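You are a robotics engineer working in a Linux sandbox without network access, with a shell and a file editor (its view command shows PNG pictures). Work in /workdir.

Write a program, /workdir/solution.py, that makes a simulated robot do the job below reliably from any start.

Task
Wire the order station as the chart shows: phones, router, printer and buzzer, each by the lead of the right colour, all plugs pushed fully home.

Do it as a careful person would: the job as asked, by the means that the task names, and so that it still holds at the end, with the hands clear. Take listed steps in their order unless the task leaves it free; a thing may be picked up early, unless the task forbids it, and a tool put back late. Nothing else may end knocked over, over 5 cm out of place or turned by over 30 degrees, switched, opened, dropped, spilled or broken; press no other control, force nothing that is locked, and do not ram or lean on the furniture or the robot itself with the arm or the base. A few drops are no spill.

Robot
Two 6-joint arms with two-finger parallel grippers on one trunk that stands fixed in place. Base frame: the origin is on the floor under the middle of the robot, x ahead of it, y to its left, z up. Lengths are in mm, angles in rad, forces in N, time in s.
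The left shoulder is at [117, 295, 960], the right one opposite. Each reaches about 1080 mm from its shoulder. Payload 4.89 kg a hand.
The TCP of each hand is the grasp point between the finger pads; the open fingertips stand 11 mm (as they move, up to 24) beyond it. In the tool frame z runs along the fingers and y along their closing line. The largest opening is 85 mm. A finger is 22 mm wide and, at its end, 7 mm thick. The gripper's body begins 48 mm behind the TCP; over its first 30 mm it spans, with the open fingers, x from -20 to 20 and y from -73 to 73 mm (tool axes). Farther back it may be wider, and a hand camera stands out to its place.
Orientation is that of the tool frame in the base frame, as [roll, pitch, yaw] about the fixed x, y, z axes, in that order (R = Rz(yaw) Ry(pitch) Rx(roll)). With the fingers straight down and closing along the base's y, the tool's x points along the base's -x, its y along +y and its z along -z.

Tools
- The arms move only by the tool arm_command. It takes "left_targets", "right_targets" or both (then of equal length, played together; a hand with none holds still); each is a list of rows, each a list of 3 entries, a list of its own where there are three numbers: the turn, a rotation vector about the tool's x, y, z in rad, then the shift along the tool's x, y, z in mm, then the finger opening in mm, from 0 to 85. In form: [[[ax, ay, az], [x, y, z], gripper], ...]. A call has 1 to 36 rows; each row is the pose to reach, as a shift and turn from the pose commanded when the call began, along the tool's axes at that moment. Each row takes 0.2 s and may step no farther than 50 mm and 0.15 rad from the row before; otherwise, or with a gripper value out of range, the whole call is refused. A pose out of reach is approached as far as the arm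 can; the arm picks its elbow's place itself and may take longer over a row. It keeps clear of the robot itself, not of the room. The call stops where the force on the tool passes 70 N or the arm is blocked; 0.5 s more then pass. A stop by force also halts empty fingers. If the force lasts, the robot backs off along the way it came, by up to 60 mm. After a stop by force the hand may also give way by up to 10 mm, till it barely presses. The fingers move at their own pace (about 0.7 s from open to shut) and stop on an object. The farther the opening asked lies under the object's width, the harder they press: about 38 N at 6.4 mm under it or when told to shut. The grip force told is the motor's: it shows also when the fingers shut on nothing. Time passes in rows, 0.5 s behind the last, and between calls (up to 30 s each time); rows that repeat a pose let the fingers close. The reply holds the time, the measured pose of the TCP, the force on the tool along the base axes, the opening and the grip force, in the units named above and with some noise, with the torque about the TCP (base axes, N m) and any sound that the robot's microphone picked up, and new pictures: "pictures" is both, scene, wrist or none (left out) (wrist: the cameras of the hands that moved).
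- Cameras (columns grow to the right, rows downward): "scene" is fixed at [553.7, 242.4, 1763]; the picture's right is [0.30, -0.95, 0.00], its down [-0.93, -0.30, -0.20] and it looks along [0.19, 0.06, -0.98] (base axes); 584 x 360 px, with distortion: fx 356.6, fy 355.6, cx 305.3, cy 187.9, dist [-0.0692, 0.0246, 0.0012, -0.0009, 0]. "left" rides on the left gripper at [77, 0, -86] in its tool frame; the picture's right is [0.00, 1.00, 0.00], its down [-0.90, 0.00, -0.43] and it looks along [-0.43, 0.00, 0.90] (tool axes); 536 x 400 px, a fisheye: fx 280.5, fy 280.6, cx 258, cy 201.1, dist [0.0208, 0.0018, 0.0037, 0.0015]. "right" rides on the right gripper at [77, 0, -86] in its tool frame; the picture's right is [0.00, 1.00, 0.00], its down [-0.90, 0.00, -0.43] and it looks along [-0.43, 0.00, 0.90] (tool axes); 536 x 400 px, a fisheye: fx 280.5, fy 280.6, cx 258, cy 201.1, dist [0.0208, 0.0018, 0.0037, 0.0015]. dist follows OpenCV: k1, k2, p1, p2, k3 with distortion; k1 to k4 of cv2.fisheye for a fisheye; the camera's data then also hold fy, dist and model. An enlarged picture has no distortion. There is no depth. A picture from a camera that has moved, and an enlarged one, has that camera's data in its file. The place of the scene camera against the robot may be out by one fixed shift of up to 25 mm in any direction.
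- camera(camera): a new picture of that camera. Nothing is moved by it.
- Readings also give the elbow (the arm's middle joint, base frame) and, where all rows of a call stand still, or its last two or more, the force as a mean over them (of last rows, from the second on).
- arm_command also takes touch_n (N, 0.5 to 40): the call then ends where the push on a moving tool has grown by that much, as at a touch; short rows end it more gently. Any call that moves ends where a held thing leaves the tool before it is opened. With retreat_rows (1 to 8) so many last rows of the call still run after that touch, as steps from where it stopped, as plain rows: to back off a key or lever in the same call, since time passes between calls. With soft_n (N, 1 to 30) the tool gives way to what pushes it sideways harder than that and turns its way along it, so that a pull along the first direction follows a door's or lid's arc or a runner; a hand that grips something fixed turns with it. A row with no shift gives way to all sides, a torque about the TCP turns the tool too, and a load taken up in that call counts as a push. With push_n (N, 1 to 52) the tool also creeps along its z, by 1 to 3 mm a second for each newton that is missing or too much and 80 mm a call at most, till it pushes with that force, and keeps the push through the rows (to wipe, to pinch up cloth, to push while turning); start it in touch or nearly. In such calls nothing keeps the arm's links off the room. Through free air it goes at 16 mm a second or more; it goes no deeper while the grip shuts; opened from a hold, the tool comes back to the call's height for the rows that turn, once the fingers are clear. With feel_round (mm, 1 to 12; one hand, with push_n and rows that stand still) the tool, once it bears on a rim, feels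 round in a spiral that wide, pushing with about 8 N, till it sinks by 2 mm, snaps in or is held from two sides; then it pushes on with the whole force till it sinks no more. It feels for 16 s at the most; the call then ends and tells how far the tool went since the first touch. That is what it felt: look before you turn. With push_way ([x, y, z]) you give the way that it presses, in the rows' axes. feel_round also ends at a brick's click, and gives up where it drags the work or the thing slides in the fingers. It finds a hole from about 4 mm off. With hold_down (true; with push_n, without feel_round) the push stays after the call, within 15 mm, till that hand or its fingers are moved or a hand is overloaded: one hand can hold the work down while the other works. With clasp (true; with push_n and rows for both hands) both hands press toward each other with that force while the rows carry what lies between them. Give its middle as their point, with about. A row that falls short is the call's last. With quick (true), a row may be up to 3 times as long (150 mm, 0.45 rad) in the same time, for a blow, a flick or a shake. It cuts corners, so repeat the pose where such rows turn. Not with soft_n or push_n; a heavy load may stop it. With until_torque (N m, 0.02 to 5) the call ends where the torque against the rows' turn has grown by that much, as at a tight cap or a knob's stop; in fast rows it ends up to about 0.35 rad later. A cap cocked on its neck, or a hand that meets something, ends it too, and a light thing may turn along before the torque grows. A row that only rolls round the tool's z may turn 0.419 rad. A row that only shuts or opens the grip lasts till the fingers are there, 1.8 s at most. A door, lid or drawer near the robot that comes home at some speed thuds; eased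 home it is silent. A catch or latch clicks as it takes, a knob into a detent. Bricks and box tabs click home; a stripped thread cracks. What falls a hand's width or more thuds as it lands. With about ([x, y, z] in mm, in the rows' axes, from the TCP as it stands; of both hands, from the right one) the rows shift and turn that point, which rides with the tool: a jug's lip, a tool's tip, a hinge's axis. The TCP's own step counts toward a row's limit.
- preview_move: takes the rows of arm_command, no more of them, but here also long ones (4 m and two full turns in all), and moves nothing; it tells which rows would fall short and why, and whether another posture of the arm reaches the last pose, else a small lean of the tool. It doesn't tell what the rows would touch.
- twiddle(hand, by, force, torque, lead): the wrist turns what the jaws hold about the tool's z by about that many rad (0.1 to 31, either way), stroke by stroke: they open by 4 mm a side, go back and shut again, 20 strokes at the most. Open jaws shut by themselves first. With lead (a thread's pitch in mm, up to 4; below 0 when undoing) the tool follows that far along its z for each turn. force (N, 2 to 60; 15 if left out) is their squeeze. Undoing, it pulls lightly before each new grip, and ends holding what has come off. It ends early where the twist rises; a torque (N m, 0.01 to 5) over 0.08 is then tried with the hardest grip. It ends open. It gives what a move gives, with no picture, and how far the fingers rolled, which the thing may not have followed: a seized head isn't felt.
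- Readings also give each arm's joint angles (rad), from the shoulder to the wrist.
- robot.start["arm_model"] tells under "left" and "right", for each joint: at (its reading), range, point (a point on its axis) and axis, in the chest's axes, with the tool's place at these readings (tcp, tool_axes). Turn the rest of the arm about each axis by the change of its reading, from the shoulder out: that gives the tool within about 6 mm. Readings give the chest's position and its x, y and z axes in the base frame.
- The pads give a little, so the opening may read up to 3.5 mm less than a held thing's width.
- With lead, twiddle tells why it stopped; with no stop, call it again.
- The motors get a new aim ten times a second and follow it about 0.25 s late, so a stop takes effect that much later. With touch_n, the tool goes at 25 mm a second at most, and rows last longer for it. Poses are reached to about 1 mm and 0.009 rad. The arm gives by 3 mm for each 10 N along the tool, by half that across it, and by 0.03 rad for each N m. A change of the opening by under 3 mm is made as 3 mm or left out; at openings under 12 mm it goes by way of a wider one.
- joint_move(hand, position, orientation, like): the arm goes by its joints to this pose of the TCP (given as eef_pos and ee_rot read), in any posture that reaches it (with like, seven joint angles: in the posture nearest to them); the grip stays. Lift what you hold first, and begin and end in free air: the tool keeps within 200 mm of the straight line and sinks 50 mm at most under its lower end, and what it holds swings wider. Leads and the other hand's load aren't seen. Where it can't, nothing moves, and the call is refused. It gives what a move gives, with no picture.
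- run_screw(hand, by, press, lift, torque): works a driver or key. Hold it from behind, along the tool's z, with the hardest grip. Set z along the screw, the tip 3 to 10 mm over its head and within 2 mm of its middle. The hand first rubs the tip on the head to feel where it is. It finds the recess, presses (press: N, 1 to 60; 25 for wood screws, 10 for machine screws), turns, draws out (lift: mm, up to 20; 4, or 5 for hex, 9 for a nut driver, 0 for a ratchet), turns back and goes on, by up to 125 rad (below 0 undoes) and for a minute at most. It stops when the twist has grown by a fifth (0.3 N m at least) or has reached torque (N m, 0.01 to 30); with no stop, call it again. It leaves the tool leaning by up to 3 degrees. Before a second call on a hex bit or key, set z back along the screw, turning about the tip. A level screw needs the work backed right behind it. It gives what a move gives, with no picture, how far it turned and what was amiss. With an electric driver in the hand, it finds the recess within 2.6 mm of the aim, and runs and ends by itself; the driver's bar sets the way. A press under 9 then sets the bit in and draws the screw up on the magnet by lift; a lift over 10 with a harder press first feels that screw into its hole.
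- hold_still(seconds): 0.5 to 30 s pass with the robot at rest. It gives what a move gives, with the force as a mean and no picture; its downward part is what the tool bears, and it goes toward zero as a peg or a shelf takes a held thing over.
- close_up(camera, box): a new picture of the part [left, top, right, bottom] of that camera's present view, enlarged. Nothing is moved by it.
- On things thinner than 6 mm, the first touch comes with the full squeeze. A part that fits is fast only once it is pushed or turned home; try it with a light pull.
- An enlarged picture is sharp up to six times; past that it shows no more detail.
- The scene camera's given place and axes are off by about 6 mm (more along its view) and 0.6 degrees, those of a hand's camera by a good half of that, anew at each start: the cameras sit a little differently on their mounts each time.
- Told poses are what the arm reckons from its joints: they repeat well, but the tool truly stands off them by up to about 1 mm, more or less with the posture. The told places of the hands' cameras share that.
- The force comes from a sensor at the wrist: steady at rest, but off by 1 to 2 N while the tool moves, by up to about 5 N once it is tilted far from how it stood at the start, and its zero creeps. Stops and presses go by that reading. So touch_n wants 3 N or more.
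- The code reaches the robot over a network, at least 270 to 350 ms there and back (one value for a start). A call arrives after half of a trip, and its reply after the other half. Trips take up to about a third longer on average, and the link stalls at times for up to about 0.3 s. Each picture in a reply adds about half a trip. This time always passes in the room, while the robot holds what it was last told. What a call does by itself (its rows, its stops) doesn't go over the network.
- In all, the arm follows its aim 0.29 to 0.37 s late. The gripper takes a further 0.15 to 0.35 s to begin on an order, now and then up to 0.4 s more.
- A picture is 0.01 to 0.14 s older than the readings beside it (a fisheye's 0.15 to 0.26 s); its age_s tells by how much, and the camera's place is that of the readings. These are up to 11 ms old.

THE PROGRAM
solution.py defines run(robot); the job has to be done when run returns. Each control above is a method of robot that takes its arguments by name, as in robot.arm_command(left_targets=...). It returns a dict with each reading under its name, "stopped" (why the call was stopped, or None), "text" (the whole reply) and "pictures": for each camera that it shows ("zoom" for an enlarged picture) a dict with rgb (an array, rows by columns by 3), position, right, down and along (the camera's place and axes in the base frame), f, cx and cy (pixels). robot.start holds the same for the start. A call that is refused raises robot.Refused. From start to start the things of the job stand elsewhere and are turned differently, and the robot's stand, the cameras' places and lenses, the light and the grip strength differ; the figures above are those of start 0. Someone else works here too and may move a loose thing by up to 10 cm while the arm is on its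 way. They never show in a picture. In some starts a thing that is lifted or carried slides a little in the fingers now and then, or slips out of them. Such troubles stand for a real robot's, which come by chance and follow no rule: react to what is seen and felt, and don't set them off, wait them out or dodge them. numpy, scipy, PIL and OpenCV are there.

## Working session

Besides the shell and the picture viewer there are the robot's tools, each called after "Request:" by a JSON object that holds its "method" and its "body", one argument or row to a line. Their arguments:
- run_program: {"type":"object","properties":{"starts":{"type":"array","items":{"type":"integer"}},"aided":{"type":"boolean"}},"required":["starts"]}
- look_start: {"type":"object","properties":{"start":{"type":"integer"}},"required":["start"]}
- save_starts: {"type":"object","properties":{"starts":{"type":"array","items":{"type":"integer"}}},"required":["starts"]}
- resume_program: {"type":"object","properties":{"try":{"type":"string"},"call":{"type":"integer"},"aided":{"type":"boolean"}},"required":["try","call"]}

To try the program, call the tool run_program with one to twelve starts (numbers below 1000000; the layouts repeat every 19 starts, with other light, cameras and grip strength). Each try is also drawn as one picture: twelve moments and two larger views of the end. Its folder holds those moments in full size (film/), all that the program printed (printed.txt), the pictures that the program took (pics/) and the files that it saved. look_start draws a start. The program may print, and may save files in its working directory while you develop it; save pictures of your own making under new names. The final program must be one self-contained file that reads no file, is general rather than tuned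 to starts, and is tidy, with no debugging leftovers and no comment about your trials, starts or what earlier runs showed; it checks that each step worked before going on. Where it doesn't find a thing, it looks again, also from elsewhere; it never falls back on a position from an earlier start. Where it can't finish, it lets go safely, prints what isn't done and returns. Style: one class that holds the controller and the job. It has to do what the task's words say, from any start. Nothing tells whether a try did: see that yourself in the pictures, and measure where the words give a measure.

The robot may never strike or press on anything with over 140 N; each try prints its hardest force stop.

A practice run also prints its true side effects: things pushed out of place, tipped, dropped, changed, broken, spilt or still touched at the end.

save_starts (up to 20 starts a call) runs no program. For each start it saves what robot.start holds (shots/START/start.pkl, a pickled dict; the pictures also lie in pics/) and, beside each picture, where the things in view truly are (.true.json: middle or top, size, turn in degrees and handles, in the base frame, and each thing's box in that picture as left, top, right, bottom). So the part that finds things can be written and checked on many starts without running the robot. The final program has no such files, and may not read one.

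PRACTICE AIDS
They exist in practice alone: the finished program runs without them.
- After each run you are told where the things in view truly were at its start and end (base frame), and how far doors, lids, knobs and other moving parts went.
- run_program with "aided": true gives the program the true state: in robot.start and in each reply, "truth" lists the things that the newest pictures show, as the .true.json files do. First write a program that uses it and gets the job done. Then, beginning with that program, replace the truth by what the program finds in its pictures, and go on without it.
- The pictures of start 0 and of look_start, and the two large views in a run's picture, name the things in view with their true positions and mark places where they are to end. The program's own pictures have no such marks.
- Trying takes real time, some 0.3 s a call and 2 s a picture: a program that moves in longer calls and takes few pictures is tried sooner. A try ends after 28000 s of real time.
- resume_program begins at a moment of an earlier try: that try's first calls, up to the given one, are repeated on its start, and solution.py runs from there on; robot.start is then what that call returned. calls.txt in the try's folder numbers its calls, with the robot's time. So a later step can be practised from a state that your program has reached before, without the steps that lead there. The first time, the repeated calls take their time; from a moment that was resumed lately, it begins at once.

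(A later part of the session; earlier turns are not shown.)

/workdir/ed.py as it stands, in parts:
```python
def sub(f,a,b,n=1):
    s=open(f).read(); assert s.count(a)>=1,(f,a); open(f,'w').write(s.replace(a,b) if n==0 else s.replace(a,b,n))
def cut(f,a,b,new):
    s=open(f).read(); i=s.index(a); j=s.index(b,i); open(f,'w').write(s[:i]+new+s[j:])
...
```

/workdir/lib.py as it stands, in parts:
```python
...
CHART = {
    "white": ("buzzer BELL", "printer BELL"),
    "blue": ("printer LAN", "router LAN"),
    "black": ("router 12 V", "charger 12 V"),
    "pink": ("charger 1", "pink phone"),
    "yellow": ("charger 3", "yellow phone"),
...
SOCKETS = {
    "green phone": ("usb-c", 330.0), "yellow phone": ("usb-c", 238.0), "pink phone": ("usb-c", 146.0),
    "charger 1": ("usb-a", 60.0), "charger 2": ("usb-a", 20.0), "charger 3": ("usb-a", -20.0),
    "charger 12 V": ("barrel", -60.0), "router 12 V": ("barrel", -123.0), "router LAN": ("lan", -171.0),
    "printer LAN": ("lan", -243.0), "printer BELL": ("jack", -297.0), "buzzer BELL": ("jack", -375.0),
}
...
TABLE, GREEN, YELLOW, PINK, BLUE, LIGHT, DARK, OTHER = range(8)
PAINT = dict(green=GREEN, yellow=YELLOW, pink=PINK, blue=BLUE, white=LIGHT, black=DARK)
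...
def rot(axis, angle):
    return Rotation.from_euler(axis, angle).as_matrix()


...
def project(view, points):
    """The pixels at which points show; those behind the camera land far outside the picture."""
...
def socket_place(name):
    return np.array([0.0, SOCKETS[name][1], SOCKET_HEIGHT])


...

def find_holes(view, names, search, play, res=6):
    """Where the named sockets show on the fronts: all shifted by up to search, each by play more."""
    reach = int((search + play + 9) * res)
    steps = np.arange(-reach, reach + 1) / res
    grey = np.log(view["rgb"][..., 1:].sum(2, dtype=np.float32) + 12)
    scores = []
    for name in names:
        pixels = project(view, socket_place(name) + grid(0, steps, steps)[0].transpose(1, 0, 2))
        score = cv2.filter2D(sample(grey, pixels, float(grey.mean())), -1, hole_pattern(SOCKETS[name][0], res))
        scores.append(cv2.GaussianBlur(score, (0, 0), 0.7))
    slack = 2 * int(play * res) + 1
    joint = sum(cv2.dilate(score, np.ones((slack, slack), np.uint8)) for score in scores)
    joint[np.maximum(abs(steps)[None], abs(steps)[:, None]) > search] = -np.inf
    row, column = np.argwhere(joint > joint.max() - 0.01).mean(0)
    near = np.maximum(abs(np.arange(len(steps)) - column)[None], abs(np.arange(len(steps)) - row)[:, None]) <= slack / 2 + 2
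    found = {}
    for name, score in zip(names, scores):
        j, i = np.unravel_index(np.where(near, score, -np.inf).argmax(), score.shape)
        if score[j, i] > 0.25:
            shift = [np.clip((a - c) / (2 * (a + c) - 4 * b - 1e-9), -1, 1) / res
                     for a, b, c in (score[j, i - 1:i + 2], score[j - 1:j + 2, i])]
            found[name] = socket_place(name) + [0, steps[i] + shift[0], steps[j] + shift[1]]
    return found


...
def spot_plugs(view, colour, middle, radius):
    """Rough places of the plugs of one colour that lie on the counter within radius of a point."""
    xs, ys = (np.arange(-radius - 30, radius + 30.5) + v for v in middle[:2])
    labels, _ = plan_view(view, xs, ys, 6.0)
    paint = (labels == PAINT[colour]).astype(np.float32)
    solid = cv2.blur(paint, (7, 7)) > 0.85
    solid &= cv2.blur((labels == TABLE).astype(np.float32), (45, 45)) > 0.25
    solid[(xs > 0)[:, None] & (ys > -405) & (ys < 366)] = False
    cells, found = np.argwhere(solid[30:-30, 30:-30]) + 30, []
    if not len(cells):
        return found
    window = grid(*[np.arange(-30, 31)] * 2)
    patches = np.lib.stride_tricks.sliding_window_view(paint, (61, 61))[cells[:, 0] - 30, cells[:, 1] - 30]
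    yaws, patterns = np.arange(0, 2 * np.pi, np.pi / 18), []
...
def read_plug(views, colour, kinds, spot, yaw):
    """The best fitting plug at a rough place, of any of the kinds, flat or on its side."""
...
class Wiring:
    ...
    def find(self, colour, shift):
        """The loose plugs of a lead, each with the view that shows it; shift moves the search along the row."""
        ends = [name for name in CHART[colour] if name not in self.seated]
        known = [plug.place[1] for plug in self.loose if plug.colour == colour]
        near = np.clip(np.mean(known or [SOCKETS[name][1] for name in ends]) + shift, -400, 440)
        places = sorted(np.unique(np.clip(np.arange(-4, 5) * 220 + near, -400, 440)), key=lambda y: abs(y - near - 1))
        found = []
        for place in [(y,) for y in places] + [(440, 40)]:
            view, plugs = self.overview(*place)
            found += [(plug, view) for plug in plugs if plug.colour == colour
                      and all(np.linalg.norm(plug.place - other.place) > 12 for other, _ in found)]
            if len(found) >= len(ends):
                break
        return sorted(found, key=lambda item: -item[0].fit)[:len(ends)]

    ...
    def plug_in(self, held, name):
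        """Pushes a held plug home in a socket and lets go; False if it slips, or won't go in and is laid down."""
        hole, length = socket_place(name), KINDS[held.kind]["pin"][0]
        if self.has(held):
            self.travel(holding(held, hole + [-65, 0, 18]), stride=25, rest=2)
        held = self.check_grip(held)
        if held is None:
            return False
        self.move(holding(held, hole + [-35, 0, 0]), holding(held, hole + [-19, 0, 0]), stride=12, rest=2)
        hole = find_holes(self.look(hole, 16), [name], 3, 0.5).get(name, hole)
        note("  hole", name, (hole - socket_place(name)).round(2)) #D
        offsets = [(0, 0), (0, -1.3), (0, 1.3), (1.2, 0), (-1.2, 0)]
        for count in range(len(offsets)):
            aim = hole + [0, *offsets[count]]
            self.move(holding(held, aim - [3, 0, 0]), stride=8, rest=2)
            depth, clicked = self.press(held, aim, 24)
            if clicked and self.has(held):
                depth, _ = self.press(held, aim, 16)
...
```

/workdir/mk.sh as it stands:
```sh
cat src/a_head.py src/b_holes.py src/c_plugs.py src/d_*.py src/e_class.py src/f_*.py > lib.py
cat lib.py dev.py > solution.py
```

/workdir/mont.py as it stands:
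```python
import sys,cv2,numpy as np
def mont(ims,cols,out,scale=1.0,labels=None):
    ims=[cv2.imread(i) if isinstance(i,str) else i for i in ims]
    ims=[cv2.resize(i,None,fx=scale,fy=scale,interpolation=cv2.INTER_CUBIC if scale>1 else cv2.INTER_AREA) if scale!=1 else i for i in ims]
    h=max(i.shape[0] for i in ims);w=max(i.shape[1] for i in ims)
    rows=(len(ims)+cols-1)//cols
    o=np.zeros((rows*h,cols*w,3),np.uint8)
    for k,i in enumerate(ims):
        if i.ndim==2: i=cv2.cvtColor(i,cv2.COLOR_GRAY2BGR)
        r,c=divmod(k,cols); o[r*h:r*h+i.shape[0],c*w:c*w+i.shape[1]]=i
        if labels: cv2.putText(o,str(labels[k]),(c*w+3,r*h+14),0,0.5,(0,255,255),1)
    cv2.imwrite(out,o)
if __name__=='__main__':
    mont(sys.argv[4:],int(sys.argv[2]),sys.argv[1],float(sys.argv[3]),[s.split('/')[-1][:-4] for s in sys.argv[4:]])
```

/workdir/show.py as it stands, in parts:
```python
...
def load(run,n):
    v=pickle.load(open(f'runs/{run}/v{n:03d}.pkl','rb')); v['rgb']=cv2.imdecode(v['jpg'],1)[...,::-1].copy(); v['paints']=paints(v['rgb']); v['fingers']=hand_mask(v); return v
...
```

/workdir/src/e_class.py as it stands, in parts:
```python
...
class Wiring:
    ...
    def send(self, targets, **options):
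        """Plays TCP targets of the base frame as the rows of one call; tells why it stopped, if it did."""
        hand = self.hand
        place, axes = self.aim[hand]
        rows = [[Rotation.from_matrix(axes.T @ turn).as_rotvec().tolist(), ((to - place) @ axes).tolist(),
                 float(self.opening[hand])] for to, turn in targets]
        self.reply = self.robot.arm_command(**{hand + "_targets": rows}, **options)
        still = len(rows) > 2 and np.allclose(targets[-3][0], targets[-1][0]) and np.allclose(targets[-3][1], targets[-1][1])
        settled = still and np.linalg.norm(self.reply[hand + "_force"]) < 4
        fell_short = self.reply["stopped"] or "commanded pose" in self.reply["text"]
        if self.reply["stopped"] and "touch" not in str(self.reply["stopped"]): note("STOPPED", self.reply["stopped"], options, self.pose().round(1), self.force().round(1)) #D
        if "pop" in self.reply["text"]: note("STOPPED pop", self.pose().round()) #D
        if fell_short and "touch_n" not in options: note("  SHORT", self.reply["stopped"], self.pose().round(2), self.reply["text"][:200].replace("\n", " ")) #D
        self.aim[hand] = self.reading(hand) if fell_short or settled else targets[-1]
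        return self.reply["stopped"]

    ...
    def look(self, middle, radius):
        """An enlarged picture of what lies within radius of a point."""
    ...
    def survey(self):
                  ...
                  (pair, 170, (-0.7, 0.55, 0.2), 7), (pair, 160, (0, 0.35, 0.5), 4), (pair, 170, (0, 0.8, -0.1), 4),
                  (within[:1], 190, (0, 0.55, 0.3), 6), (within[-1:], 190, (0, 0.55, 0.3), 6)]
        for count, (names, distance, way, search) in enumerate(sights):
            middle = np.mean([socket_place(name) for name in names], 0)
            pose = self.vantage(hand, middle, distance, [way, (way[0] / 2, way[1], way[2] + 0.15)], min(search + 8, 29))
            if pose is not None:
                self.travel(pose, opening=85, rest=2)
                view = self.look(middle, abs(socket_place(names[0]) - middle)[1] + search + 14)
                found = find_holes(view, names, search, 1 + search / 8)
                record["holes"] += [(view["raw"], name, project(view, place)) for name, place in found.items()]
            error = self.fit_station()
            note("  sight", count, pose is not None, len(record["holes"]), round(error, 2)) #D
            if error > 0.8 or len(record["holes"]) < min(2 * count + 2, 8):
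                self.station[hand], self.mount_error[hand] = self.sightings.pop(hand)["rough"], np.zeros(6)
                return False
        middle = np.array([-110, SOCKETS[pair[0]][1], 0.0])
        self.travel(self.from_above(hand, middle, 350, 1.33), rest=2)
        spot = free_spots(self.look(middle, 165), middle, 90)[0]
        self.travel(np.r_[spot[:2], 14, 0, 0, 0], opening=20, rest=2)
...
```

```bash
cd /workdir && for s in 32 33 34 37 55; do echo "== $s"; python3 lg2.py 015_start$s; done; cat runs/015_start24/log.txt; cat runs/016_start4/log.txt | grep -v seen | cut -c1-200; nproc
```

```text
== 32

15 whi jack(-112,-325,6;98°.92) jack(-68,-319,6;98°.92) G3.44 slide(6,0.1)>-78,-304
19 whi jack(-111,-326,6;99°.91) jack(-75,-304,6;98°.90) G3.84 slide(6,0.1)>-86,-288
23 whi jack(-81,-292,6;99°.91) jack(-112,-326,6;98°.90) G4.03 cable39c0.6 p2.8
28 whi jack(-113,-325,6;94°.93) jack(-94,-279,6;105°.90) G2.49 G0.39 g OK
41 whi jack(-232,248,6;-90°.46) G3.04 slide(6,0.1)>-147,207 MISS z-3.9
45 whi jack(-194,588,6;-180°.43) G- GL-
49 whi jack(-194,588,6;-180°.45) G- GL- regrip unplugFalse hoist high held0.42,[0,-1,0],[0,1,0] OK
52 whi jack(-229,2,6;90°.49) seen:jack(-232,2,6;-95°.19)
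54 whi jack(-229,27,6;90°.42) seen:jack(-233,28,6;95°.19) regrip unplugFalse hoist high held0.41,[0,-1,0],[0,1,0] OK
58 whi jack(-124,-58,6;67°.85) G2.87 slide(6,0.1)>-125,-37
60 whi jack(-120,-48,5;77°.86) G3.66 slide(6,0.1)>-121,-27
62 whi jack(-119,-36,5;77°.85) G3.15 G2.92 g OK
67 blu lan(-105,-216,6;66°.88) lan(-145,-198,6;65°.86) G0.99 G0.39 g OK
72 blu lan(-104,-215,6;71°.89) G1.1 G1.14 g OK
77 bla barrel(-134,63,6;84°.77) barrel(-178,68,6;84°.76) G0.85 G0.33 g OK
82 bla barrel(-179,67,6;74°.76) G0.85 G0.26 g OK
87 pin usb-a(-55,54,5;84°.83) usb-c(-99,58,4;85°.83) G1.11 G0.09 g OK
92 pin usb-a(-49,58,5;13°.78) G0.0 G0.0 g OK
97 yel usb-c(-172,354,5;69°.89) usb-a(-131,338,5;69°.83) G0.91 G0.26 g high OK
102 yel usb-c(-169,342,4;91°.88) G1.09 G0.11 g OK
107 gre usb-a(49,427,5;125°.77) usb-c(13,402,4;123°.76) G1.74 slide(6,0.1)>-46,447
109 gre usb-c(12,402,4;123°.78) usb-a(34,428,5;136°.77) G2.05 G0.5 g high OK
114 gre usb-c(-36,363,4;109°.68) G3.52 slide(6,0.1)>-71,362
116 gre usb-c(-44,362,4;113°.75) G2.83 slide(6,0.1)>-69,362
118 gre usb-c(-52,363,4;116°.78) G1.78 G1.11 g OK
125 review router 12 V:2.2,-0.4/0.35
END [] 1081.0 real 1870 cpu 141
== 33

11 whi jack(-196,-268,6;96°.94) jack(-152,-264,6;96°.91) G0.0 G0.0 g OK
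16 whi jack(-197,-269,6;80°.91) G0.32 G0.3 g OK
21 blu lan(-91,-252,6;83°.89) lan(-47,-257,6;83°.88) G0.0 G0.0 g OK
26 blu lan(-31,-249,6;18°.85) G0.88 G0.71 g OK
31 bla barrel(-43,76,6;56°.78) barrel(-80,100,6;56°.74) G0.41 G0.41 g OK
36 bla barrel(-81,100,6;50°.74) G0.0 G0.0 g OK
41 pin usb-c(-91,0,4;106°.92) usb-a(-48,13,5;106°.88) G0.24 G0.06 g OK
46 pin usb-a(-24,32,5;8°.81) G0.0 G0.0 g OK
51 yel usb-c(-183,284,4;73°.92) usb-a(-141,271,5;73°.89) sec:usb-c(-183,284,4;73°.92) slide(6,0.1)>-153,320
53 yel usb-c(-171,298,5;74°.91) usb-a(-141,271,5;73°.90) G0.06 G0.0 g high OK
58 yel usb-c(-164,296,4;78°.93) G0.24 G0.08 g OK
63 gre usb-c(-30,402,4;81°.91) usb-a(13,395,5;81°.90) G- GL- G4.22 cable74c1.9 p1.6
67 gre usb-c(-62,406,4;66°.93) usb-a(13,396,5;76°.84) G- GL- G0.65 G0.37 g OK
73 gre usb-a(12,396,5;72°.83) G- GL-
75 gre usb-a(12,396,5;72°.82) G- GL- regrip unplugFalse hoist high OK
81 gre usb-a(-177,107,5;-71°.81) G3.86 slide(6,0.1)>-152,112
83 gre usb-a(-167,109,5;-60°.87) G0.13 G0.13 g high OK
90 review router 12 V:1.5,-0.3/0.33
END [] 705.3 real 1388 cpu 52
== 34

15 whi jack(-192,-231,6;97°.92) jack(-148,-229,6;97°.82) G0.85 G0.0 g OK
20 whi jack(-194,-233,6;76°.93) G0.01 G0.01 g OK
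25 blu lan(-74,-218,6;109°.89) lan(-32,-204,6;109°.89) G- slide(6,0.1)>-76,-155
27 blu lan(-40,-192,6;106°.90) lan(-73,-218,6;109°.89) G- slide(6,0.1)>-75,-153
29 blu lan(-73,-218,6;109°.91) lan(-50,-177,6;105°.89) G2.63 G1.72 g OK
34 blu lan(-76,-216,6;80°.89) G1.93 slide(6,0.1)>-90,-205
36 blu lan(-78,-210,6;73°.89) G0.89 G0.56 g OK
41 bla barrel(-111,84,6;95°.71) barrel(-154,80,6;94°.68) G0.91 G0.39 g OK
46 bla barrel(-154,80,6;94°.65) G0.39 G0.0 g OK
51 pin usb-c(-83,-41,4;120°.90) usb-a(-45,-19,5;120°.88) G0.6 G0.37 g OK
56 pin usb-a(-25,-18,5;51°.85) G- slide(6,0.1)>-60,12
58 pin usb-a(-33,-11,5;59°.82) G- slide(6,0.1)>-68,9
60 pin usb-a(-40,-7,5;64°.84) G- cable94c2.2 GL- slide(6,0.1)>-69,8
63 pin usb-a(-33,-11,5;55°.80) G- GL- slide(6,0.1)>-63,9
65 pin usb-a(-39,-6,5;62°.83) G- slide(6,0.1)>-68,9 regrip unplugFalse hoist high OK
69 pin usb-a(-153,-162,5;-84°.63) G2.99 slide(6,0.1)>-153,-142
71 pin usb-aS(-138,-153,8;-79°.68) GL4.05 hov:usb-aS(-138,-153,8;-80°.62) GL2.94 g lay[-137 -187]
74 pin usb-aS(-131,-187,8;-79°.55) cable59c2.0 p3.0
77 pin usb-aS(-102,-175,9;-94°.78) slide(6,0.1)>-118,-240
79 pin usb-aS(-104,-193,8;-78°.83) GL1.63 GL0.67 g lay[-97 -188] regrip unplugFalse hoist high OK
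84 pin usb-aS(-138,-192,9;-52°.67) GL2.91 GL2.04 g lay[-113 -159]
87 yel usb-c(-179,294,4;87°.91) usb-a(-135,292,5;88°.89) G5.51 slide(6,0.1)>-145,307
89 yel usb-c(-179,294,4;87°.90) usb-a(-139,302,5;91°.90) G1.32 G0.65 g high OK
94 yel usb-c(-184,290,4;90°.92) G1.09 G0.11 g OK
99 gre usb-c(-78,380,4;60°.93) usb-a(-40,357,5;59°.88) G2.87 slide(6,0.1)>-60,352
101 gre usb-c(-78,379,4;60°.91) usb-a(-53,356,5;63°.87) G1.31 G0.0 g high OK
106 gre usb-c(-76,365,4;76°.89) G1.89 slide(6,0.1)>-90,375
108 gre usb-c(-76,367,4;73°.90) G1.85 G0.32 g OK
115 review router LAN:0.0,0.0/0.0 router 12 V:1.0,0.3/0.31
118 blu lan(-29,-243,6;-42°.71) G4.25 cable44c1.6 p2.3
127 blu 
128 blu lan(-38,-222,6;1°.62) seen:lan(-40,-221,6;-3°.50) G6.19 slide(-7,0.15)>-45,-181 z5.9
130 blu lan(-36,-222,6;5°.59) seen:lan(-37,-222,6;2°.51) G7.16 cable179c3.4 p2.3 drawstop drawstop
133 blu lanS(-40,-150,8;60°.84) slide(6,0.25)>-60,-145
137 blu lanS(-41,-148,8;64°.47) G2.17 hov:lan(-40,-147,8;63°.59) G0.65 GRIP12.2/15.0f-1
142 blu lanS(-43,-147,8;66°.52) G2.08 hov:lan(-42,-146,6;65°.63) G1.28 GRIP12.2/15.0f0
145 blu lanS(-46,-147,7;69°.54) G2.21 hov:lan(-46,-146,10;69°.57) G0.61 GRIP12.2/15.0f0
148 blu lanS(-50,-146,7;73°.62) G2.13 hov:lan(-50,-145,9;73°.51) G0.99 GRIP12.2/15.0f2
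151 blu lanS(-54,-145,7;77°.63) G1.8 hov:lan(-54,-143,9;76°.53) G1.61 GRIP18.6/15.0f0
154 blu lanS(-54,-145,7;77°.60) G1.81 hov:lan(-54,-143,9;76°.53) G1.62 GRIP18.2/15.0f0
157 blu lanS(-54,-145,7;76°.62) G1.82 hov:lan(-54,-143,10;76°.51) G1.32 GRIP18.6/15.0f1
162 pin usb-a(-109,-159,5;-54°.64) seen:usb-a(-109,-159,5;-54°.47) G1.36 hov:usb-a(-109,-159,5;-54°.37)
165 pin usb-a(-109,-159,5;-54°.66) seen:usb-a(-109,-158,5;-54°.48) G1.69 hov:usb-a(-111,-160,5;-59°.48) G3.39 g OK
172 review printer LAN:0.0,0.0/0.0 router 12 V:1.7,0.9/0.36 charger 12 V:0.0,0.4/0.34
179 blu lan(-50,-142,6;-17°.82) G2.78 G1.98 g OK
184 blu lan(-34,-22,6;13°.73) seen:lan(-33,-22,6;13°.58) G2.82 slide(-11,0.3)>-68,-17
186 blu lan(-50,-28,6;9°.62) G2.22 G1.3 GRIP3.0/15.0f7
189 blu lan(-40,-28,6;6°.56) G4.13 slide(-7,0.15)>-66,-13
191 blu lan(-38,-26,6;6°.53) G5.01 cable79c9.1 p3.0
194 blu lan(-38,-20,6;-2°.66) G1.23 G1.53 g high OK
201 review router 12 V:0.6,-0.3/0.33 charger 3:0.0,0.0/0.0
202 yel usb-a(-174,-60,5;-94°.79) G1.8 slide(6,0.1)>-169,-79 z2.5
204 yel usb-a(-169,-72,5;-85°.83) G0.13 G0.0 g OK
211 review router 12 V:0.4,0.1/0.34
END [] 1818.0 real 3143 cpu 139
== 37

11 whi jack(-136,-292,5;69°.96) jack(-180,-278,6;71°.93) G0.6 G0.0 g OK
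16 whi jack(-180,-278,5;68°.93) G1.5 G1.67 g OK
21 blu lan(-62,-196,6;70°.91) lan(-115,-196,6;62°.88) G1.4 G1.2 g OK
26 blu lan(-114,-193,6;54°.89) G0.0 G0.0 g OK
31 bla barrel(-60,76,6;97°.78) barrel(-104,84,6;83°.65) G3.56 slide(6,0.1)>-70,91
33 bla barrel(-65,90,6;94°.74) barrel(-104,84,6;83°.67) G0.13 G0.0 g OK
38 bla barrel(-104,82,6;89°.60) pink:usb-a(-41,-37,5;99°.88) slide(6,0.1)>-71,-12
41 bla barrel(-104,82,6;89°.69) pink:usb-a(-50,-26,5;108°.88) slide(6,0.1)>-75,-1
44 bla barrel(-104,82,6;89°.66) G2.12 slide(6,0.1)>-114,97
46 bla barrel(-107,93,6;95°.65) G5.24 slide(6,0.1)>-122,103
48 bla barrel(-112,96,6;98°.76) G2.36 G1.47 g OK
53 pin usb-c(-82,-24,4;98°.89) usb-a(-57,-20,5;113°.87) G4.62 cable54c4.9 p2.4 drawstop drawstop drawstop
56 pin usb-c(-81,-24,4;100°.90) usb-a(-56,-20,5;113°.89) G5.1 GL5.52 GL4.97 STOP[-2 9 1] g lay[-98 -6]
59 pin usb-c(-98,-13,4;101°.90) usb-a(-49,-38,5;118°.85) G1.34 G0.19 g OK
64 pin usb-a(-9,-12,5;88°.71) G- slide(-7,0.15)>-69,-12
66 pin usb-a(-10,-13,5;87°.75) G- slide(-7,0.15)>-69,-8
68 pin usb-a(-10,-14,5;87°.67) G- cable194c3.6 p0.0 GL- slide(-7,0.15)>-64,-8
71 pin usb-a(-11,-19,5;80°.69) G- GL- slide(-7,0.15)>-70,-4
73 pin usb-a(-11,-19,5;80°.70) G- slide(-7,0.15)>-66,-4 regrip unplugFalse hoist high OK
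80 pin usb-a(-70,-252,5;-86°.48) seen:usb-aS(-74,-253,9;-78°.24)
83 pin usb-a(-70,-252,5;-87°.49) seen:usb-a(-72,-251,5;-87°.10) regrip unplugFalse hoist high OK
87 pin usb-a(-135,-182,5;-71°.78) G3.23 slide(6,0.1)>-136,-203
89 pin usb-a(-133,-198,5;-69°.85) G6.86 slide(6,0.1)>-148,-208
91 yel usb-a(-45,426,5;66°.90) usb-c(-85,444,4;66°.89) G0.0 G0.0 g high OK
96 yel usb-c(-103,349,4;79°.87) green:usb-a(-50,244,5;92°.77) slide(6,0.1)>-64,284
99 yel usb-c(-103,349,4;79°.88) green:usb-a(-54,264,5;91°.77) slide(6,0.1)>-64,285
102 yel usb-c(-103,349,4;79°.88) G0.5 G0.08 g OK
107 gre usb-a(-59,280,5;93°.82) usb-c(-94,243,4;91°.78) G1.72 G0.59 g OK
112 gre usb-a(-46,293,5;33°.87) G1.09 G1.09 g high OK
119 review router 12 V:0.9,-0.2/0.33
120 pin usb-a(-137,-198,5;-75°.88) G4.72 cable54c0.8 p2.7
123 pin usb-a(-150,-207,5;-91°.86) G0.0 G0.0 g OK
130 review router 12 V:0.5,-0.2/0.32
END [] 1123.2 real 2053 cpu 96
== 55

13 whi jack(-155,-214,6;93°.81) jack(-199,-217,6;93°.75) G0.85 G0.0 g OK
18 whi jack(-202,-218,5;76°.93) G0.0 G0.15 g OK
23 blu lan(-63,-233,6;97°.90) lan(-107,-238,6;96°.86) G1.1 G0.0 g OK
28 blu lan(-63,-233,6;97°.89) G2.11 slide(6,0.1)>-78,-243
30 blu lan(-15,-216,6;31°.79) G1.98 G1.99 g OK
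35 bla barrel(-144,93,6;64°.71) barrel(-104,74,6;65°.61) G0.0 G0.0 g OK
40 bla barrel(-144,93,6;64°.73) pink:usb-a(-46,-27,5;74°.87) slide(6,0.1)>-71,43
43 bla barrel(-144,93,6;64°.74) G0.0 G0.0 g OK
48 pin usb-a(-50,2,5;70°.84) usb-c(-88,-15,4;74°.79) G1.5 G0.11 g OK
53 pin usb-a(-42,18,5;-15°.88) G0.02 G0.0 g OK
58 yel usb-c(-58,394,4;80°.92) usb-a(-15,386,5;80°.92) G- slide(6,0.1)>-21,410
60 yel usb-a(-16,397,5;78°.92) usb-c(-59,394,4;80°.91) G2.0 G0.83 g high OK
65 yel usb-c(-87,360,4;74°.85) G1.09 G0.07 g OK
70 gre usb-a(-121,337,5;100°.84) usb-aS(-91,320,8;76°.74) G0.59 G0.13 g high OK
75 gre usb-c(-82,323,4;74°.76) G1.69 slide(6,0.1)>-72,338
77 gre usb-c(-75,329,4;68°.76) G1.66 G0.25 g OK
84 review router 12 V:1.9,-0.2/0.37
END [] 667.1 real 1273 cpu 56
[1]  sight 0 True 4 1.07
[2]  sight 0 True 4 0.96
[3]  sight 0 True 4 1.02
END ['green phone', 'yellow phone', 'pink phone', 'charger 1', 'charger 2', 'charger 3', 'charger 12 V', 'router 12 V', 'router LAN', 'printer LAN', 'printer BELL', 'buzzer BELL'] 22.2 real 56 cpu 2
STOPPED stopped in row 9 (left hand): the force on the tool changed by as much as was asked; the commanded pose now lies on the row's line, as far along as the tool got {'touch_n': 3} [-29.1  32.   10
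  slide 6 0.1 to [-80.  97.   5.] True [-0.5  0.3  0.1]
  pressed [-2.2  0.2  5.1]
  slid [ 2.6 -0.9 -9.9] [ 1.4 -2.2  6. ] None
[3]RESULT (5, 4) [-35.  32.   5.] usb-a [-45.2  51.7   4.7] [84. -0.  2.] 0.79
STOPPED stopped in row 8 (left hand): the force on the tool changed by as much as was asked; the commanded pose now lies on the row's line, as far along as the tool got {'touch_n': 3} [-39.3  52.   10
  slide 6 0.1 to [-70.  97.   5.] True [-0.4 -0.3  0.2]
  pressed [-2.9  0.4  8.3]
  slid [ 0.4  0.6 -5.8] [0.1 0.5 0.5] None
[5]RESULT (9, 4) [-45.  52.   5.] usb-a [-54.4  77.7   4.6] [93. -2.  2.] 0.83
STOPPED stopped in row 8 (left hand): the force on the tool changed by as much as was asked; the commanded pose now lies on the row's line, as far along as the tool got {'touch_n': 3} [-48.2 383.7  10
  slide 6 0.1 to [-69. 393.   5.] True [-0.2  0.4  0. ]
  pressed [-1.7 -0.1  4.4]
  slid [ 1.5 -0.3 -0.1] [ 2.2 -1.4  5.6] None
[8]RESULT (5, 2) [-54. 383.   5.] usb-a [-72.6 395.1   4.8] [129.  -4.  -0.] 0.84
STOPPED stopped in row 9 (left hand): the force on the tool changed by as much as was asked; the commanded pose now lies on the row's line, as far along as the tool got {'touch_n': 3} [-67.  395.4  10
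  slide 6 0.1 to [-83. 411.   5.] True [-0.5 -0.1 -0.1]
  pressed [-0.6 -0.1  2.5]
  slid [ 0.  -0.6 -0.3] [-1.3 -0.8  2.3] None
[10]RESULT (3, 4) [-73. 396.   5.] usb-a [-77.2 401.8   4.9] [126.  -4.   0.] 0.85
STOPPED stopped in row 10 (left hand): the force on the tool changed by as much as was asked; the commanded pose now lies on the row's line, as far along as the tool got {'touch_n': 3} [ -37.7 -292.7 
  slide 6 0.1 to [ -74. -213.    6.] True [ 0.2 -0.2  0.3]
  pressed [-2.   1.1  5.5]
  slid [  2.1  -1.8 -11.6] [-0.1 -2.2  4.4] None
[13]RESULT (5, 8) [ -44. -293.    6.] lan [ -47.5 -280.8    5.8] [69. -3.  0.] 0.88
STOPPED stopped in row 9 (left hand): the force on the tool changed by as much as was asked; the commanded pose now lies on the row's line, as far along as the tool got {'touch_n': 3} [ -41.7 -278.9  
  slide 6 0.1 to [ -72. -210.    6.] True [-0.6  1.   0.5]
  pressed [-4.6  2.2 13.9]
STOPPED stopped in row 9 (left hand): the force on the tool passed its limit at 70 N (the readings are from after the stop); the commanded pose is now the measured one {'push_n': 14} [ -48.2 -256.2   
  SHORT stopped in row 9 (left hand): the force on the tool passed its limit at 70 N (the readings are from after the stop); the commanded pose is now the measured one [ -48.15 -256.19   12.52   -0.  
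  slid [ 20.  -51.9  -0.2] [-0.6  0.6 -0.5] stopped in row 9 (left hand): the force on the tool passed its limit at 70 N (the readings are from after the stop); the commanded pose is now the measured 
[15]RESULT (14, 4) [ -47. -280.    6.] lan [ -48.1 -266.9    5.8] [70. -3. -1.] 0.87
END ['charger 1', 'charger 12 V', 'charger 2', 'charger 3', 'green phone', 'pink phone', 'printer BELL', 'printer LAN', 'router 12 V', 'router LAN', 'yellow phone'] 263.4 real 230
2
```

```bash
cd /workdir && cat viz.py show.py ed.py; python3 show.py 3 0.9 015_start21 13 14 18 19 20 21 && cp v/a.png v/b.png && python3 show.py 3 0.9 015_start32 27 28 32 33 34 35
```

```text
from lib import *
import pickle
from mont import mont
CAL={0:([814.72,346.01,740.6,-0.02],[-0.74,2.71,1.08,-0.01,0.03,0.43]),20:([815.59,245.16,740.7,0.14],[1.62,1.14,-1.33,0.31,-0.11,-0.33]),36:([815.04,293.22,740.6,-0.04],[2.05,3.07,-0.91,0.15,-0.14,-0.1]),16:([814.85,345.91,740.6,-0.04],[2.09,1.56,-0.18,0.08,0.51,0.34])}
def old(s,n):
    v=pickle.load(open(f'runs/007_start{s}/v{n:03d}.pkl','rb')); st,me=map(np.array,CAL[s]); st[3]=np.radians(st[3]); me[3:]=np.radians(me[3:])
    w=Wiring.corrected(v['raw'],me,st); pose=v['pose'].copy()
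    pose[:3]=(v['station'][:3]+rot('z',v['station'][3])@pose[:3]-st[:3])@rot('z',st[3]); pose[3]+=v['station'][3]-st[3]
    w.update(pose=pose,opening=v['opening']); w['paints']=paints(w['rgb']); w['fingers']=hand_mask(w); return w
PAL=np.array([[30,80,200],[0,200,0],[0,230,230],[200,100,255],[255,80,0],[255,255,255],[0,0,0],[128,128,128]],np.uint8)
def draw(v,plugs=(),gamma=0.7,edges=True):
    im=(255*(v['rgb'][...,::-1]/255.)**gamma).astype(np.uint8).copy()
    cv2.drawContours(im,cv2.findContours(v['fingers'],cv2.RETR_LIST,cv2.CHAIN_APPROX_SIMPLE)[0],-1,(255,255,0),1)
    for p in plugs:
        pts,nr,part,pm=outline(v,p)
        for q in project(v,p.place+pts@p.axes.T): cv2.circle(im,tuple(int(a*8) for a in q),8,(0,255,0),-1,cv2.LINE_AA,3)
        if edges:
            for q in edges_near(v,p,0.7)[2]: cv2.circle(im,tuple(int(a*8) for a in q),8,(255,0,255),-1,cv2.LINE_AA,3)
    return im
def note(*w): print(*w)
import lib; lib.note=note; lib.say=lambda p: say(p)
def say(p): return f"{p.colour} {p.kind}{' SIDE' if p.on_side else ''} {p.place.round(1)} {np.degrees(p.angles).round(1)} fit {p.fit:.2f}"
np.set_printoptions(suppress=True,linewidth=150,precision=2)
import sys
from viz import *
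def load(run,n):
    v=pickle.load(open(f'runs/{run}/v{n:03d}.pkl','rb')); v['rgb']=cv2.imdecode(v['jpg'],1)[...,::-1].copy(); v['paints']=paints(v['rgb']); v['fingers']=hand_mask(v); return v
if __name__=='__main__':
    cols,scale=int(sys.argv[1]),float(sys.argv[2]); ims=[];lab=[]
    for a in sys.argv[3:]:
        if 'start' in a: run=a; continue
        v=load(run,int(a)); ims.append((255*(v['rgb'][...,::-1]/255.)**0.75).astype(np.uint8)); lab.append(run.split('start')[1]+':'+a)
    mont(ims,cols,'v/a.png',scale,lab)
def sub(f,a,b,n=1):
    s=open(f).read(); assert s.count(a)>=1,(f,a); open(f,'w').write(s.replace(a,b) if n==0 else s.replace(a,b,n))
def cut(f,a,b,new):
    s=open(f).read(); i=s.index(a); j=s.index(b,i); open(f,'w').write(s[:i]+new+s[j:])
A,B,C,D,E,F=('src/'+n+'.py' for n in ('a_head','b_holes','c_plugs','d_maps','e_class','f_job'))
```

View /workdir/v/b.png

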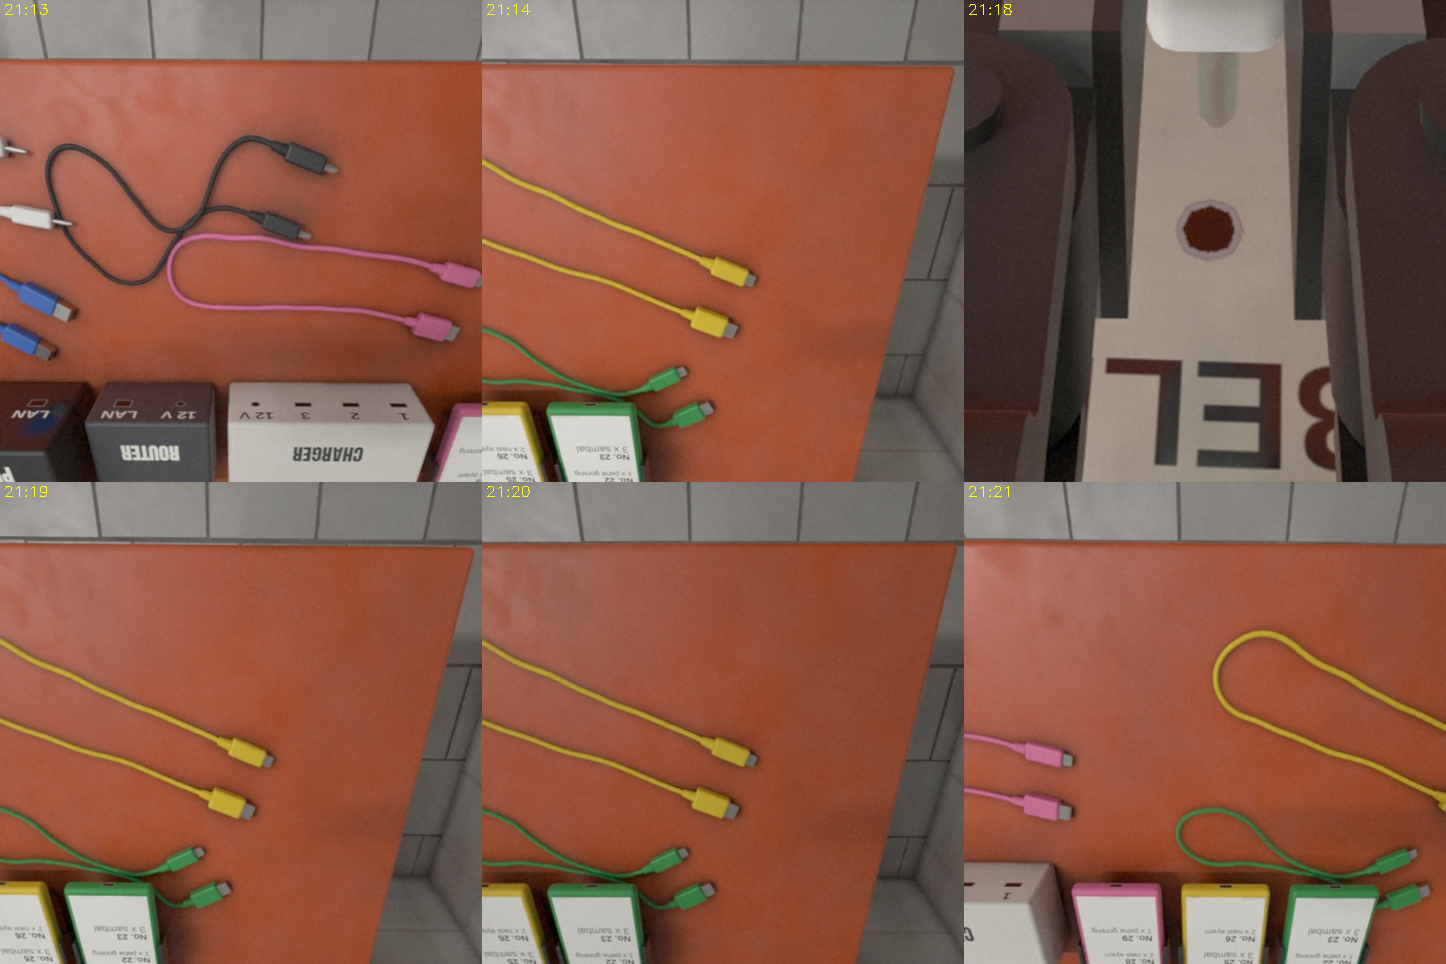

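View /workdir/v/a.png

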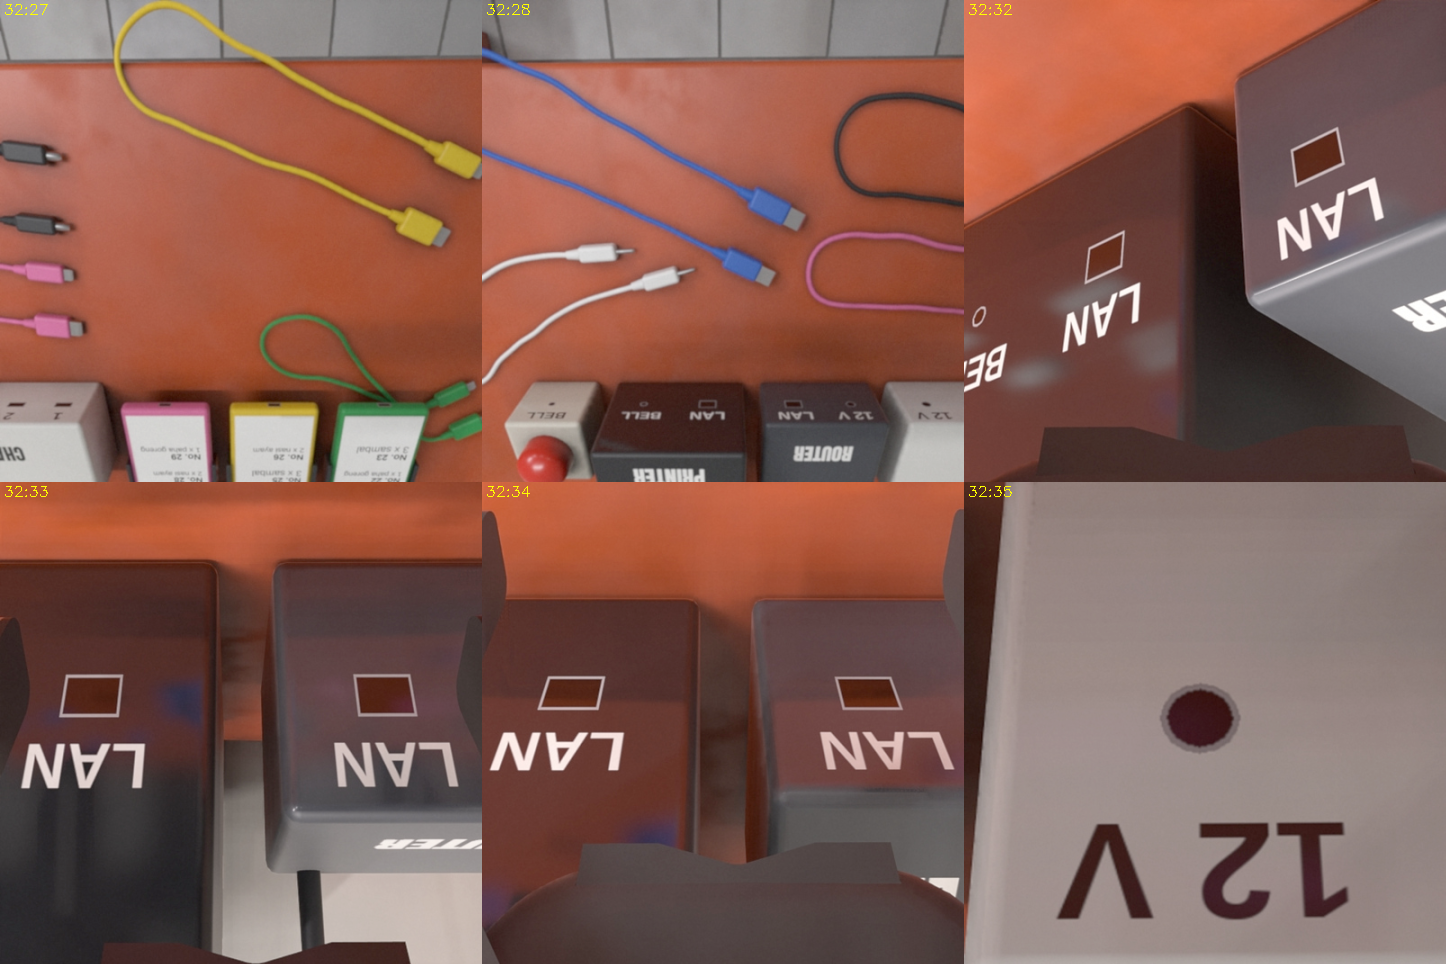

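```bash
cd /workdir && cp -r src src_v3 && cat > p1.py <<'EOF'
from ed import *
# holes with scores and a depth search
cut(B,'def find_holes','    reach =','''def find_holes(view, names, search, play, res=6):
    """Where the named sockets show on the fronts, all shifted by up to search and each by play more; and how plainly."""
''')
sub(B,'''    return found
''','''    return found, joint.max()


def sight_holes(view, names, search):
    """The pixels of the named sockets, in a view whose place may be off by search in any direction."""
    tries = []
    for nearer in np.linspace(-1.3, 1.3, 7) * search if len(names) > 2 else (0,):
        shifted = dict(view, position=view["position"] + nearer * view["axes"][2])
        found, score = find_holes(shifted, names, search, 1 + search / 12)
        tries.append((score, {name: project(shifted, place) for name, place in found.items()}))
    return max(tries, key=lambda item: item[0])[1]
''')
sub(E,'''                found = find_holes(view, names, search, 1 + search / 8)
                record["holes"] += [(view["raw"], name, project(view, place)) for name, place in found.items()]
''','''                record["holes"] += [(view["raw"], *hole) for hole in sight_holes(view, names, search).items()]
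''')
sub(F,'hole = find_holes(self.look(hole, 16), [name], 3, 0.5).get(name, hole)','hole = find_holes(self.look(hole, 16), [name], 3, 0.5)[0].get(name, hole)')
sub(E,'''if self.reply["stopped"] and "touch" not in str(self.reply["stopped"]): note''','''if self.reply["stopped"] and "as much as was asked" not in str(self.reply["stopped"]): note''')
# floor
sub(C,'''    paint = (labels == PAINT[colour]).astype(np.float32)
    solid =''','''    beyond = cv2.morphologyEx((labels >= LIGHT).astype(np.uint8), cv2.MORPH_OPEN, np.ones((41, 41), np.uint8))
    paint = ((labels == PAINT[colour]) & (beyond == 0)).astype(np.float32)   # the floor beyond the counter is left out
    solid =''')
sub(F,'''            if len(found) >= len(ends):
                break''','''            if sum(plug.fit > 0.52 for plug, _ in found) >= len(ends):
                break''')
sub(F,'known = [plug.place[1] for plug in self.loose if plug.colour == colour]','known = [plug.place[1] for plug in self.loose if plug.colour == colour and plug.fit > 0.52]')
EOF
python3 p1.py && sh mk.sh && cat > t_sv.py <<'EOF'
from show import *
import glob,time
row=list(SOCKETS)
for run in sorted(glob.glob('runs/015_*')):
    run=run[5:]; out=[]
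    for n in (1,2):
        v=load(run,n); y=v['middle'][1]
        names=next((g for g in (row[3:7],row[6:9],row[8:11],row[9:12]) if abs(np.mean([SOCKETS[k][1] for k in g])-y)<1))
        t=time.time(); px=sight_holes(v,names,30 if n==1 else 24); t=time.time()-t
        P=np.array([socket_place(k) for k in px]); Q=np.array(list(px.values()))
        def miss(x): return np.r_[((project(dict(v,position=v['position']+x[:3]),P@rot('z',x[3]).T)-Q)*260/v['f']).ravel(),x[:3]/100,x[3]*10]
        f=least_squares(miss,np.zeros(4)); out.append(f'{len(px)}/{len(names)} shift {f.x[:3].round()} rms {np.sqrt(np.mean(f.fun[:-4]**2)):.2f} t{t:.1f}')
    print(run,*out)
EOF
python3 t_sv.py
cat > t_gh.py <<'EOF'
from show import *
import glob
for run,ns in (('015_start21',(11,12,13,14,19,20,21,29,36,41,45)),('015_start32',(39,40,41,45,49,52,54,58))):
    for n in ns:
        v=load(run,n)
        if v['radius']<150: continue
        print(run,n,v['middle'][:2],[(c,read_plug([v],c,[SOCKETS[CHART[c][0]][0]],s,y).place[:2].round()) for c in ('white','black') for s,y in spot_plugs(v,c,v['middle'],175)])
EOF
python3 t_gh.py
```

```text
015_start19 4/4 shift [-5.  1.  8.] rms 0.04 t1.7 4/4 shift [-3. -3.  0.] rms 0.03 t0.9
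015_start21 4/4 shift [-4.  1.  5.] rms 0.05 t1.2 4/4 shift [ 1. -2.  0.] rms 0.08 t0.6
015_start23 4/4 shift [ 5.  0. -4.] rms 0.05 t0.8 4/4 shift [-0.  0. -0.] rms 0.07 t0.6
015_start24 4/4 shift [ 26.   9. -10.] rms 0.05 t0.9 4/4 shift [26.  5. -8.] rms 0.05 t0.6
015_start27 4/4 shift [0. 1. 4.] rms 0.08 t0.8 4/4 shift [-1. -1.  1.] rms 0.29 t0.6
015_start28 4/4 shift [ 6.  6. -8.] rms 0.05 t1.1 4/4 shift [ 0. -0. -0.] rms 0.03 t0.9
015_start31 4/4 shift [-1.  1. -1.] rms 0.05 t1.2 4/4 shift [ 1. -1. -0.] rms 0.05 t1.0
015_start32 4/4 shift [-4.  6.  3.] rms 0.11 t1.0 4/4 shift [ 2. -2. -1.] rms 0.10 t0.8
015_start33 4/4 shift [-0. -5.  6.] rms 0.02 t1.2 4/4 shift [-1.  1.  0.] rms 0.05 t0.8
015_start34 4/4 shift [ 2. -8. 12.] rms 0.05 t1.2 4/4 shift [-3. -4.  2.] rms 0.31 t0.8
015_start37 4/4 shift [-0. -4.  2.] rms 0.03 t1.1 4/4 shift [ 1. -2.  0.] rms 0.03 t0.9
015_start55 4/4 shift [11.  3. -2.] rms 0.05 t1.0 4/4 shift [ 0. -3. -0.] rms 0.05 t0.6
015_start21 11 [-105.    146.77] []
015_start21 12 [-105.    366.77] []
015_start21 13 [-105.    -73.23] [('white', array([-137., -226.])), ('black', array([-132.,  -45.])), ('black', array([-174.,  -31.])), ('black', array([-144.,  -96.]))]
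015_start21 14 [-105.  440.] []
015_start21 19 [-105.  440.] []
015_start21 20 [-105.  440.] []
015_start21 21 [-105.  220.] []
015_start21 29 [-105.    217.74] []
015_start21 36 [-105.    331.76] []
015_start21 41 [-105.  440.] []
015_start21 45 [-105.    142.85] [('white', array([-107.,  -18.]))]
015_start32 41 [-105.    131.33] [('white', array([-236.,  153.])), ('white', array([-232.,  187.])), ('black', array([-134.,   63.])), ('black', array([-178.,   68.]))]
015_start32 45 [-105.  440.] []
015_start32 49 [-105.  440.] []
015_start32 52 [-105.    131.46] [('white', array([-230.,  190.])), ('white', array([-230.,  154.])), ('black', array([-178.,   69.])), ('black', array([-134.,   63.]))]
015_start32 54 [-105.    158.25] [('white', array([-233.,  155.])), ('white', array([-232.,  192.])), ('black', array([-134.,   64.])), ('black', array([-178.,   68.]))]
015_start32 58 [-105.     72.85] [('white', array([-125.,  -58.])), ('white', array([-233.,  153.])), ('white', array([-233.,  184.])), ('white', array([-133.,  -81.])), ('black', array([-178.,   68.])), ('black', array([-134.,   63.]))]
```

```bash
cd /workdir && cat > p1.py <<'EOF'
from ed import *
sub(C,'''    beyond = cv2.morphologyEx((labels >= LIGHT).astype(np.uint8), cv2.MORPH_OPEN, np.ones((41, 41), np.uint8))
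    paint = ((labels == PAINT[colour]) & (beyond == 0)).astype(np.float32)   # the floor beyond the counter is left out
''','''    floor = cv2.morphologyEx((labels != TABLE).astype(np.uint8), cv2.MORPH_OPEN, np.ones((41, 41), np.uint8)) > 0
    floor &= (xs < -150)[:, None] | (abs(ys) > 500)
    paint = ((labels == PAINT[colour]) & ~floor).astype(np.float32)
''')
EOF
python3 p1.py && sh mk.sh && python3 t_gh.py | tail -6; python3 show.py 4 0.75 015_start34 56 60 69 74 015_start37 53 64 80 015_start31 70
```

```text
015_start32 41 [-105.    131.33] [('black', array([-134.,   63.])), ('black', array([-178.,   68.]))]
015_start32 45 [-105.  440.] []
015_start32 49 [-105.  440.] []
015_start32 52 [-105.    131.46] [('black', array([-178.,   69.])), ('black', array([-134.,   63.]))]
015_start32 54 [-105.    158.25] [('black', array([-134.,   64.])), ('black', array([-178.,   68.]))]
015_start32 58 [-105.     72.85] [('white', array([-125.,  -58.])), ('white', array([-133.,  -81.])), ('black', array([-178.,   68.])), ('black', array([-134.,   63.]))]
```

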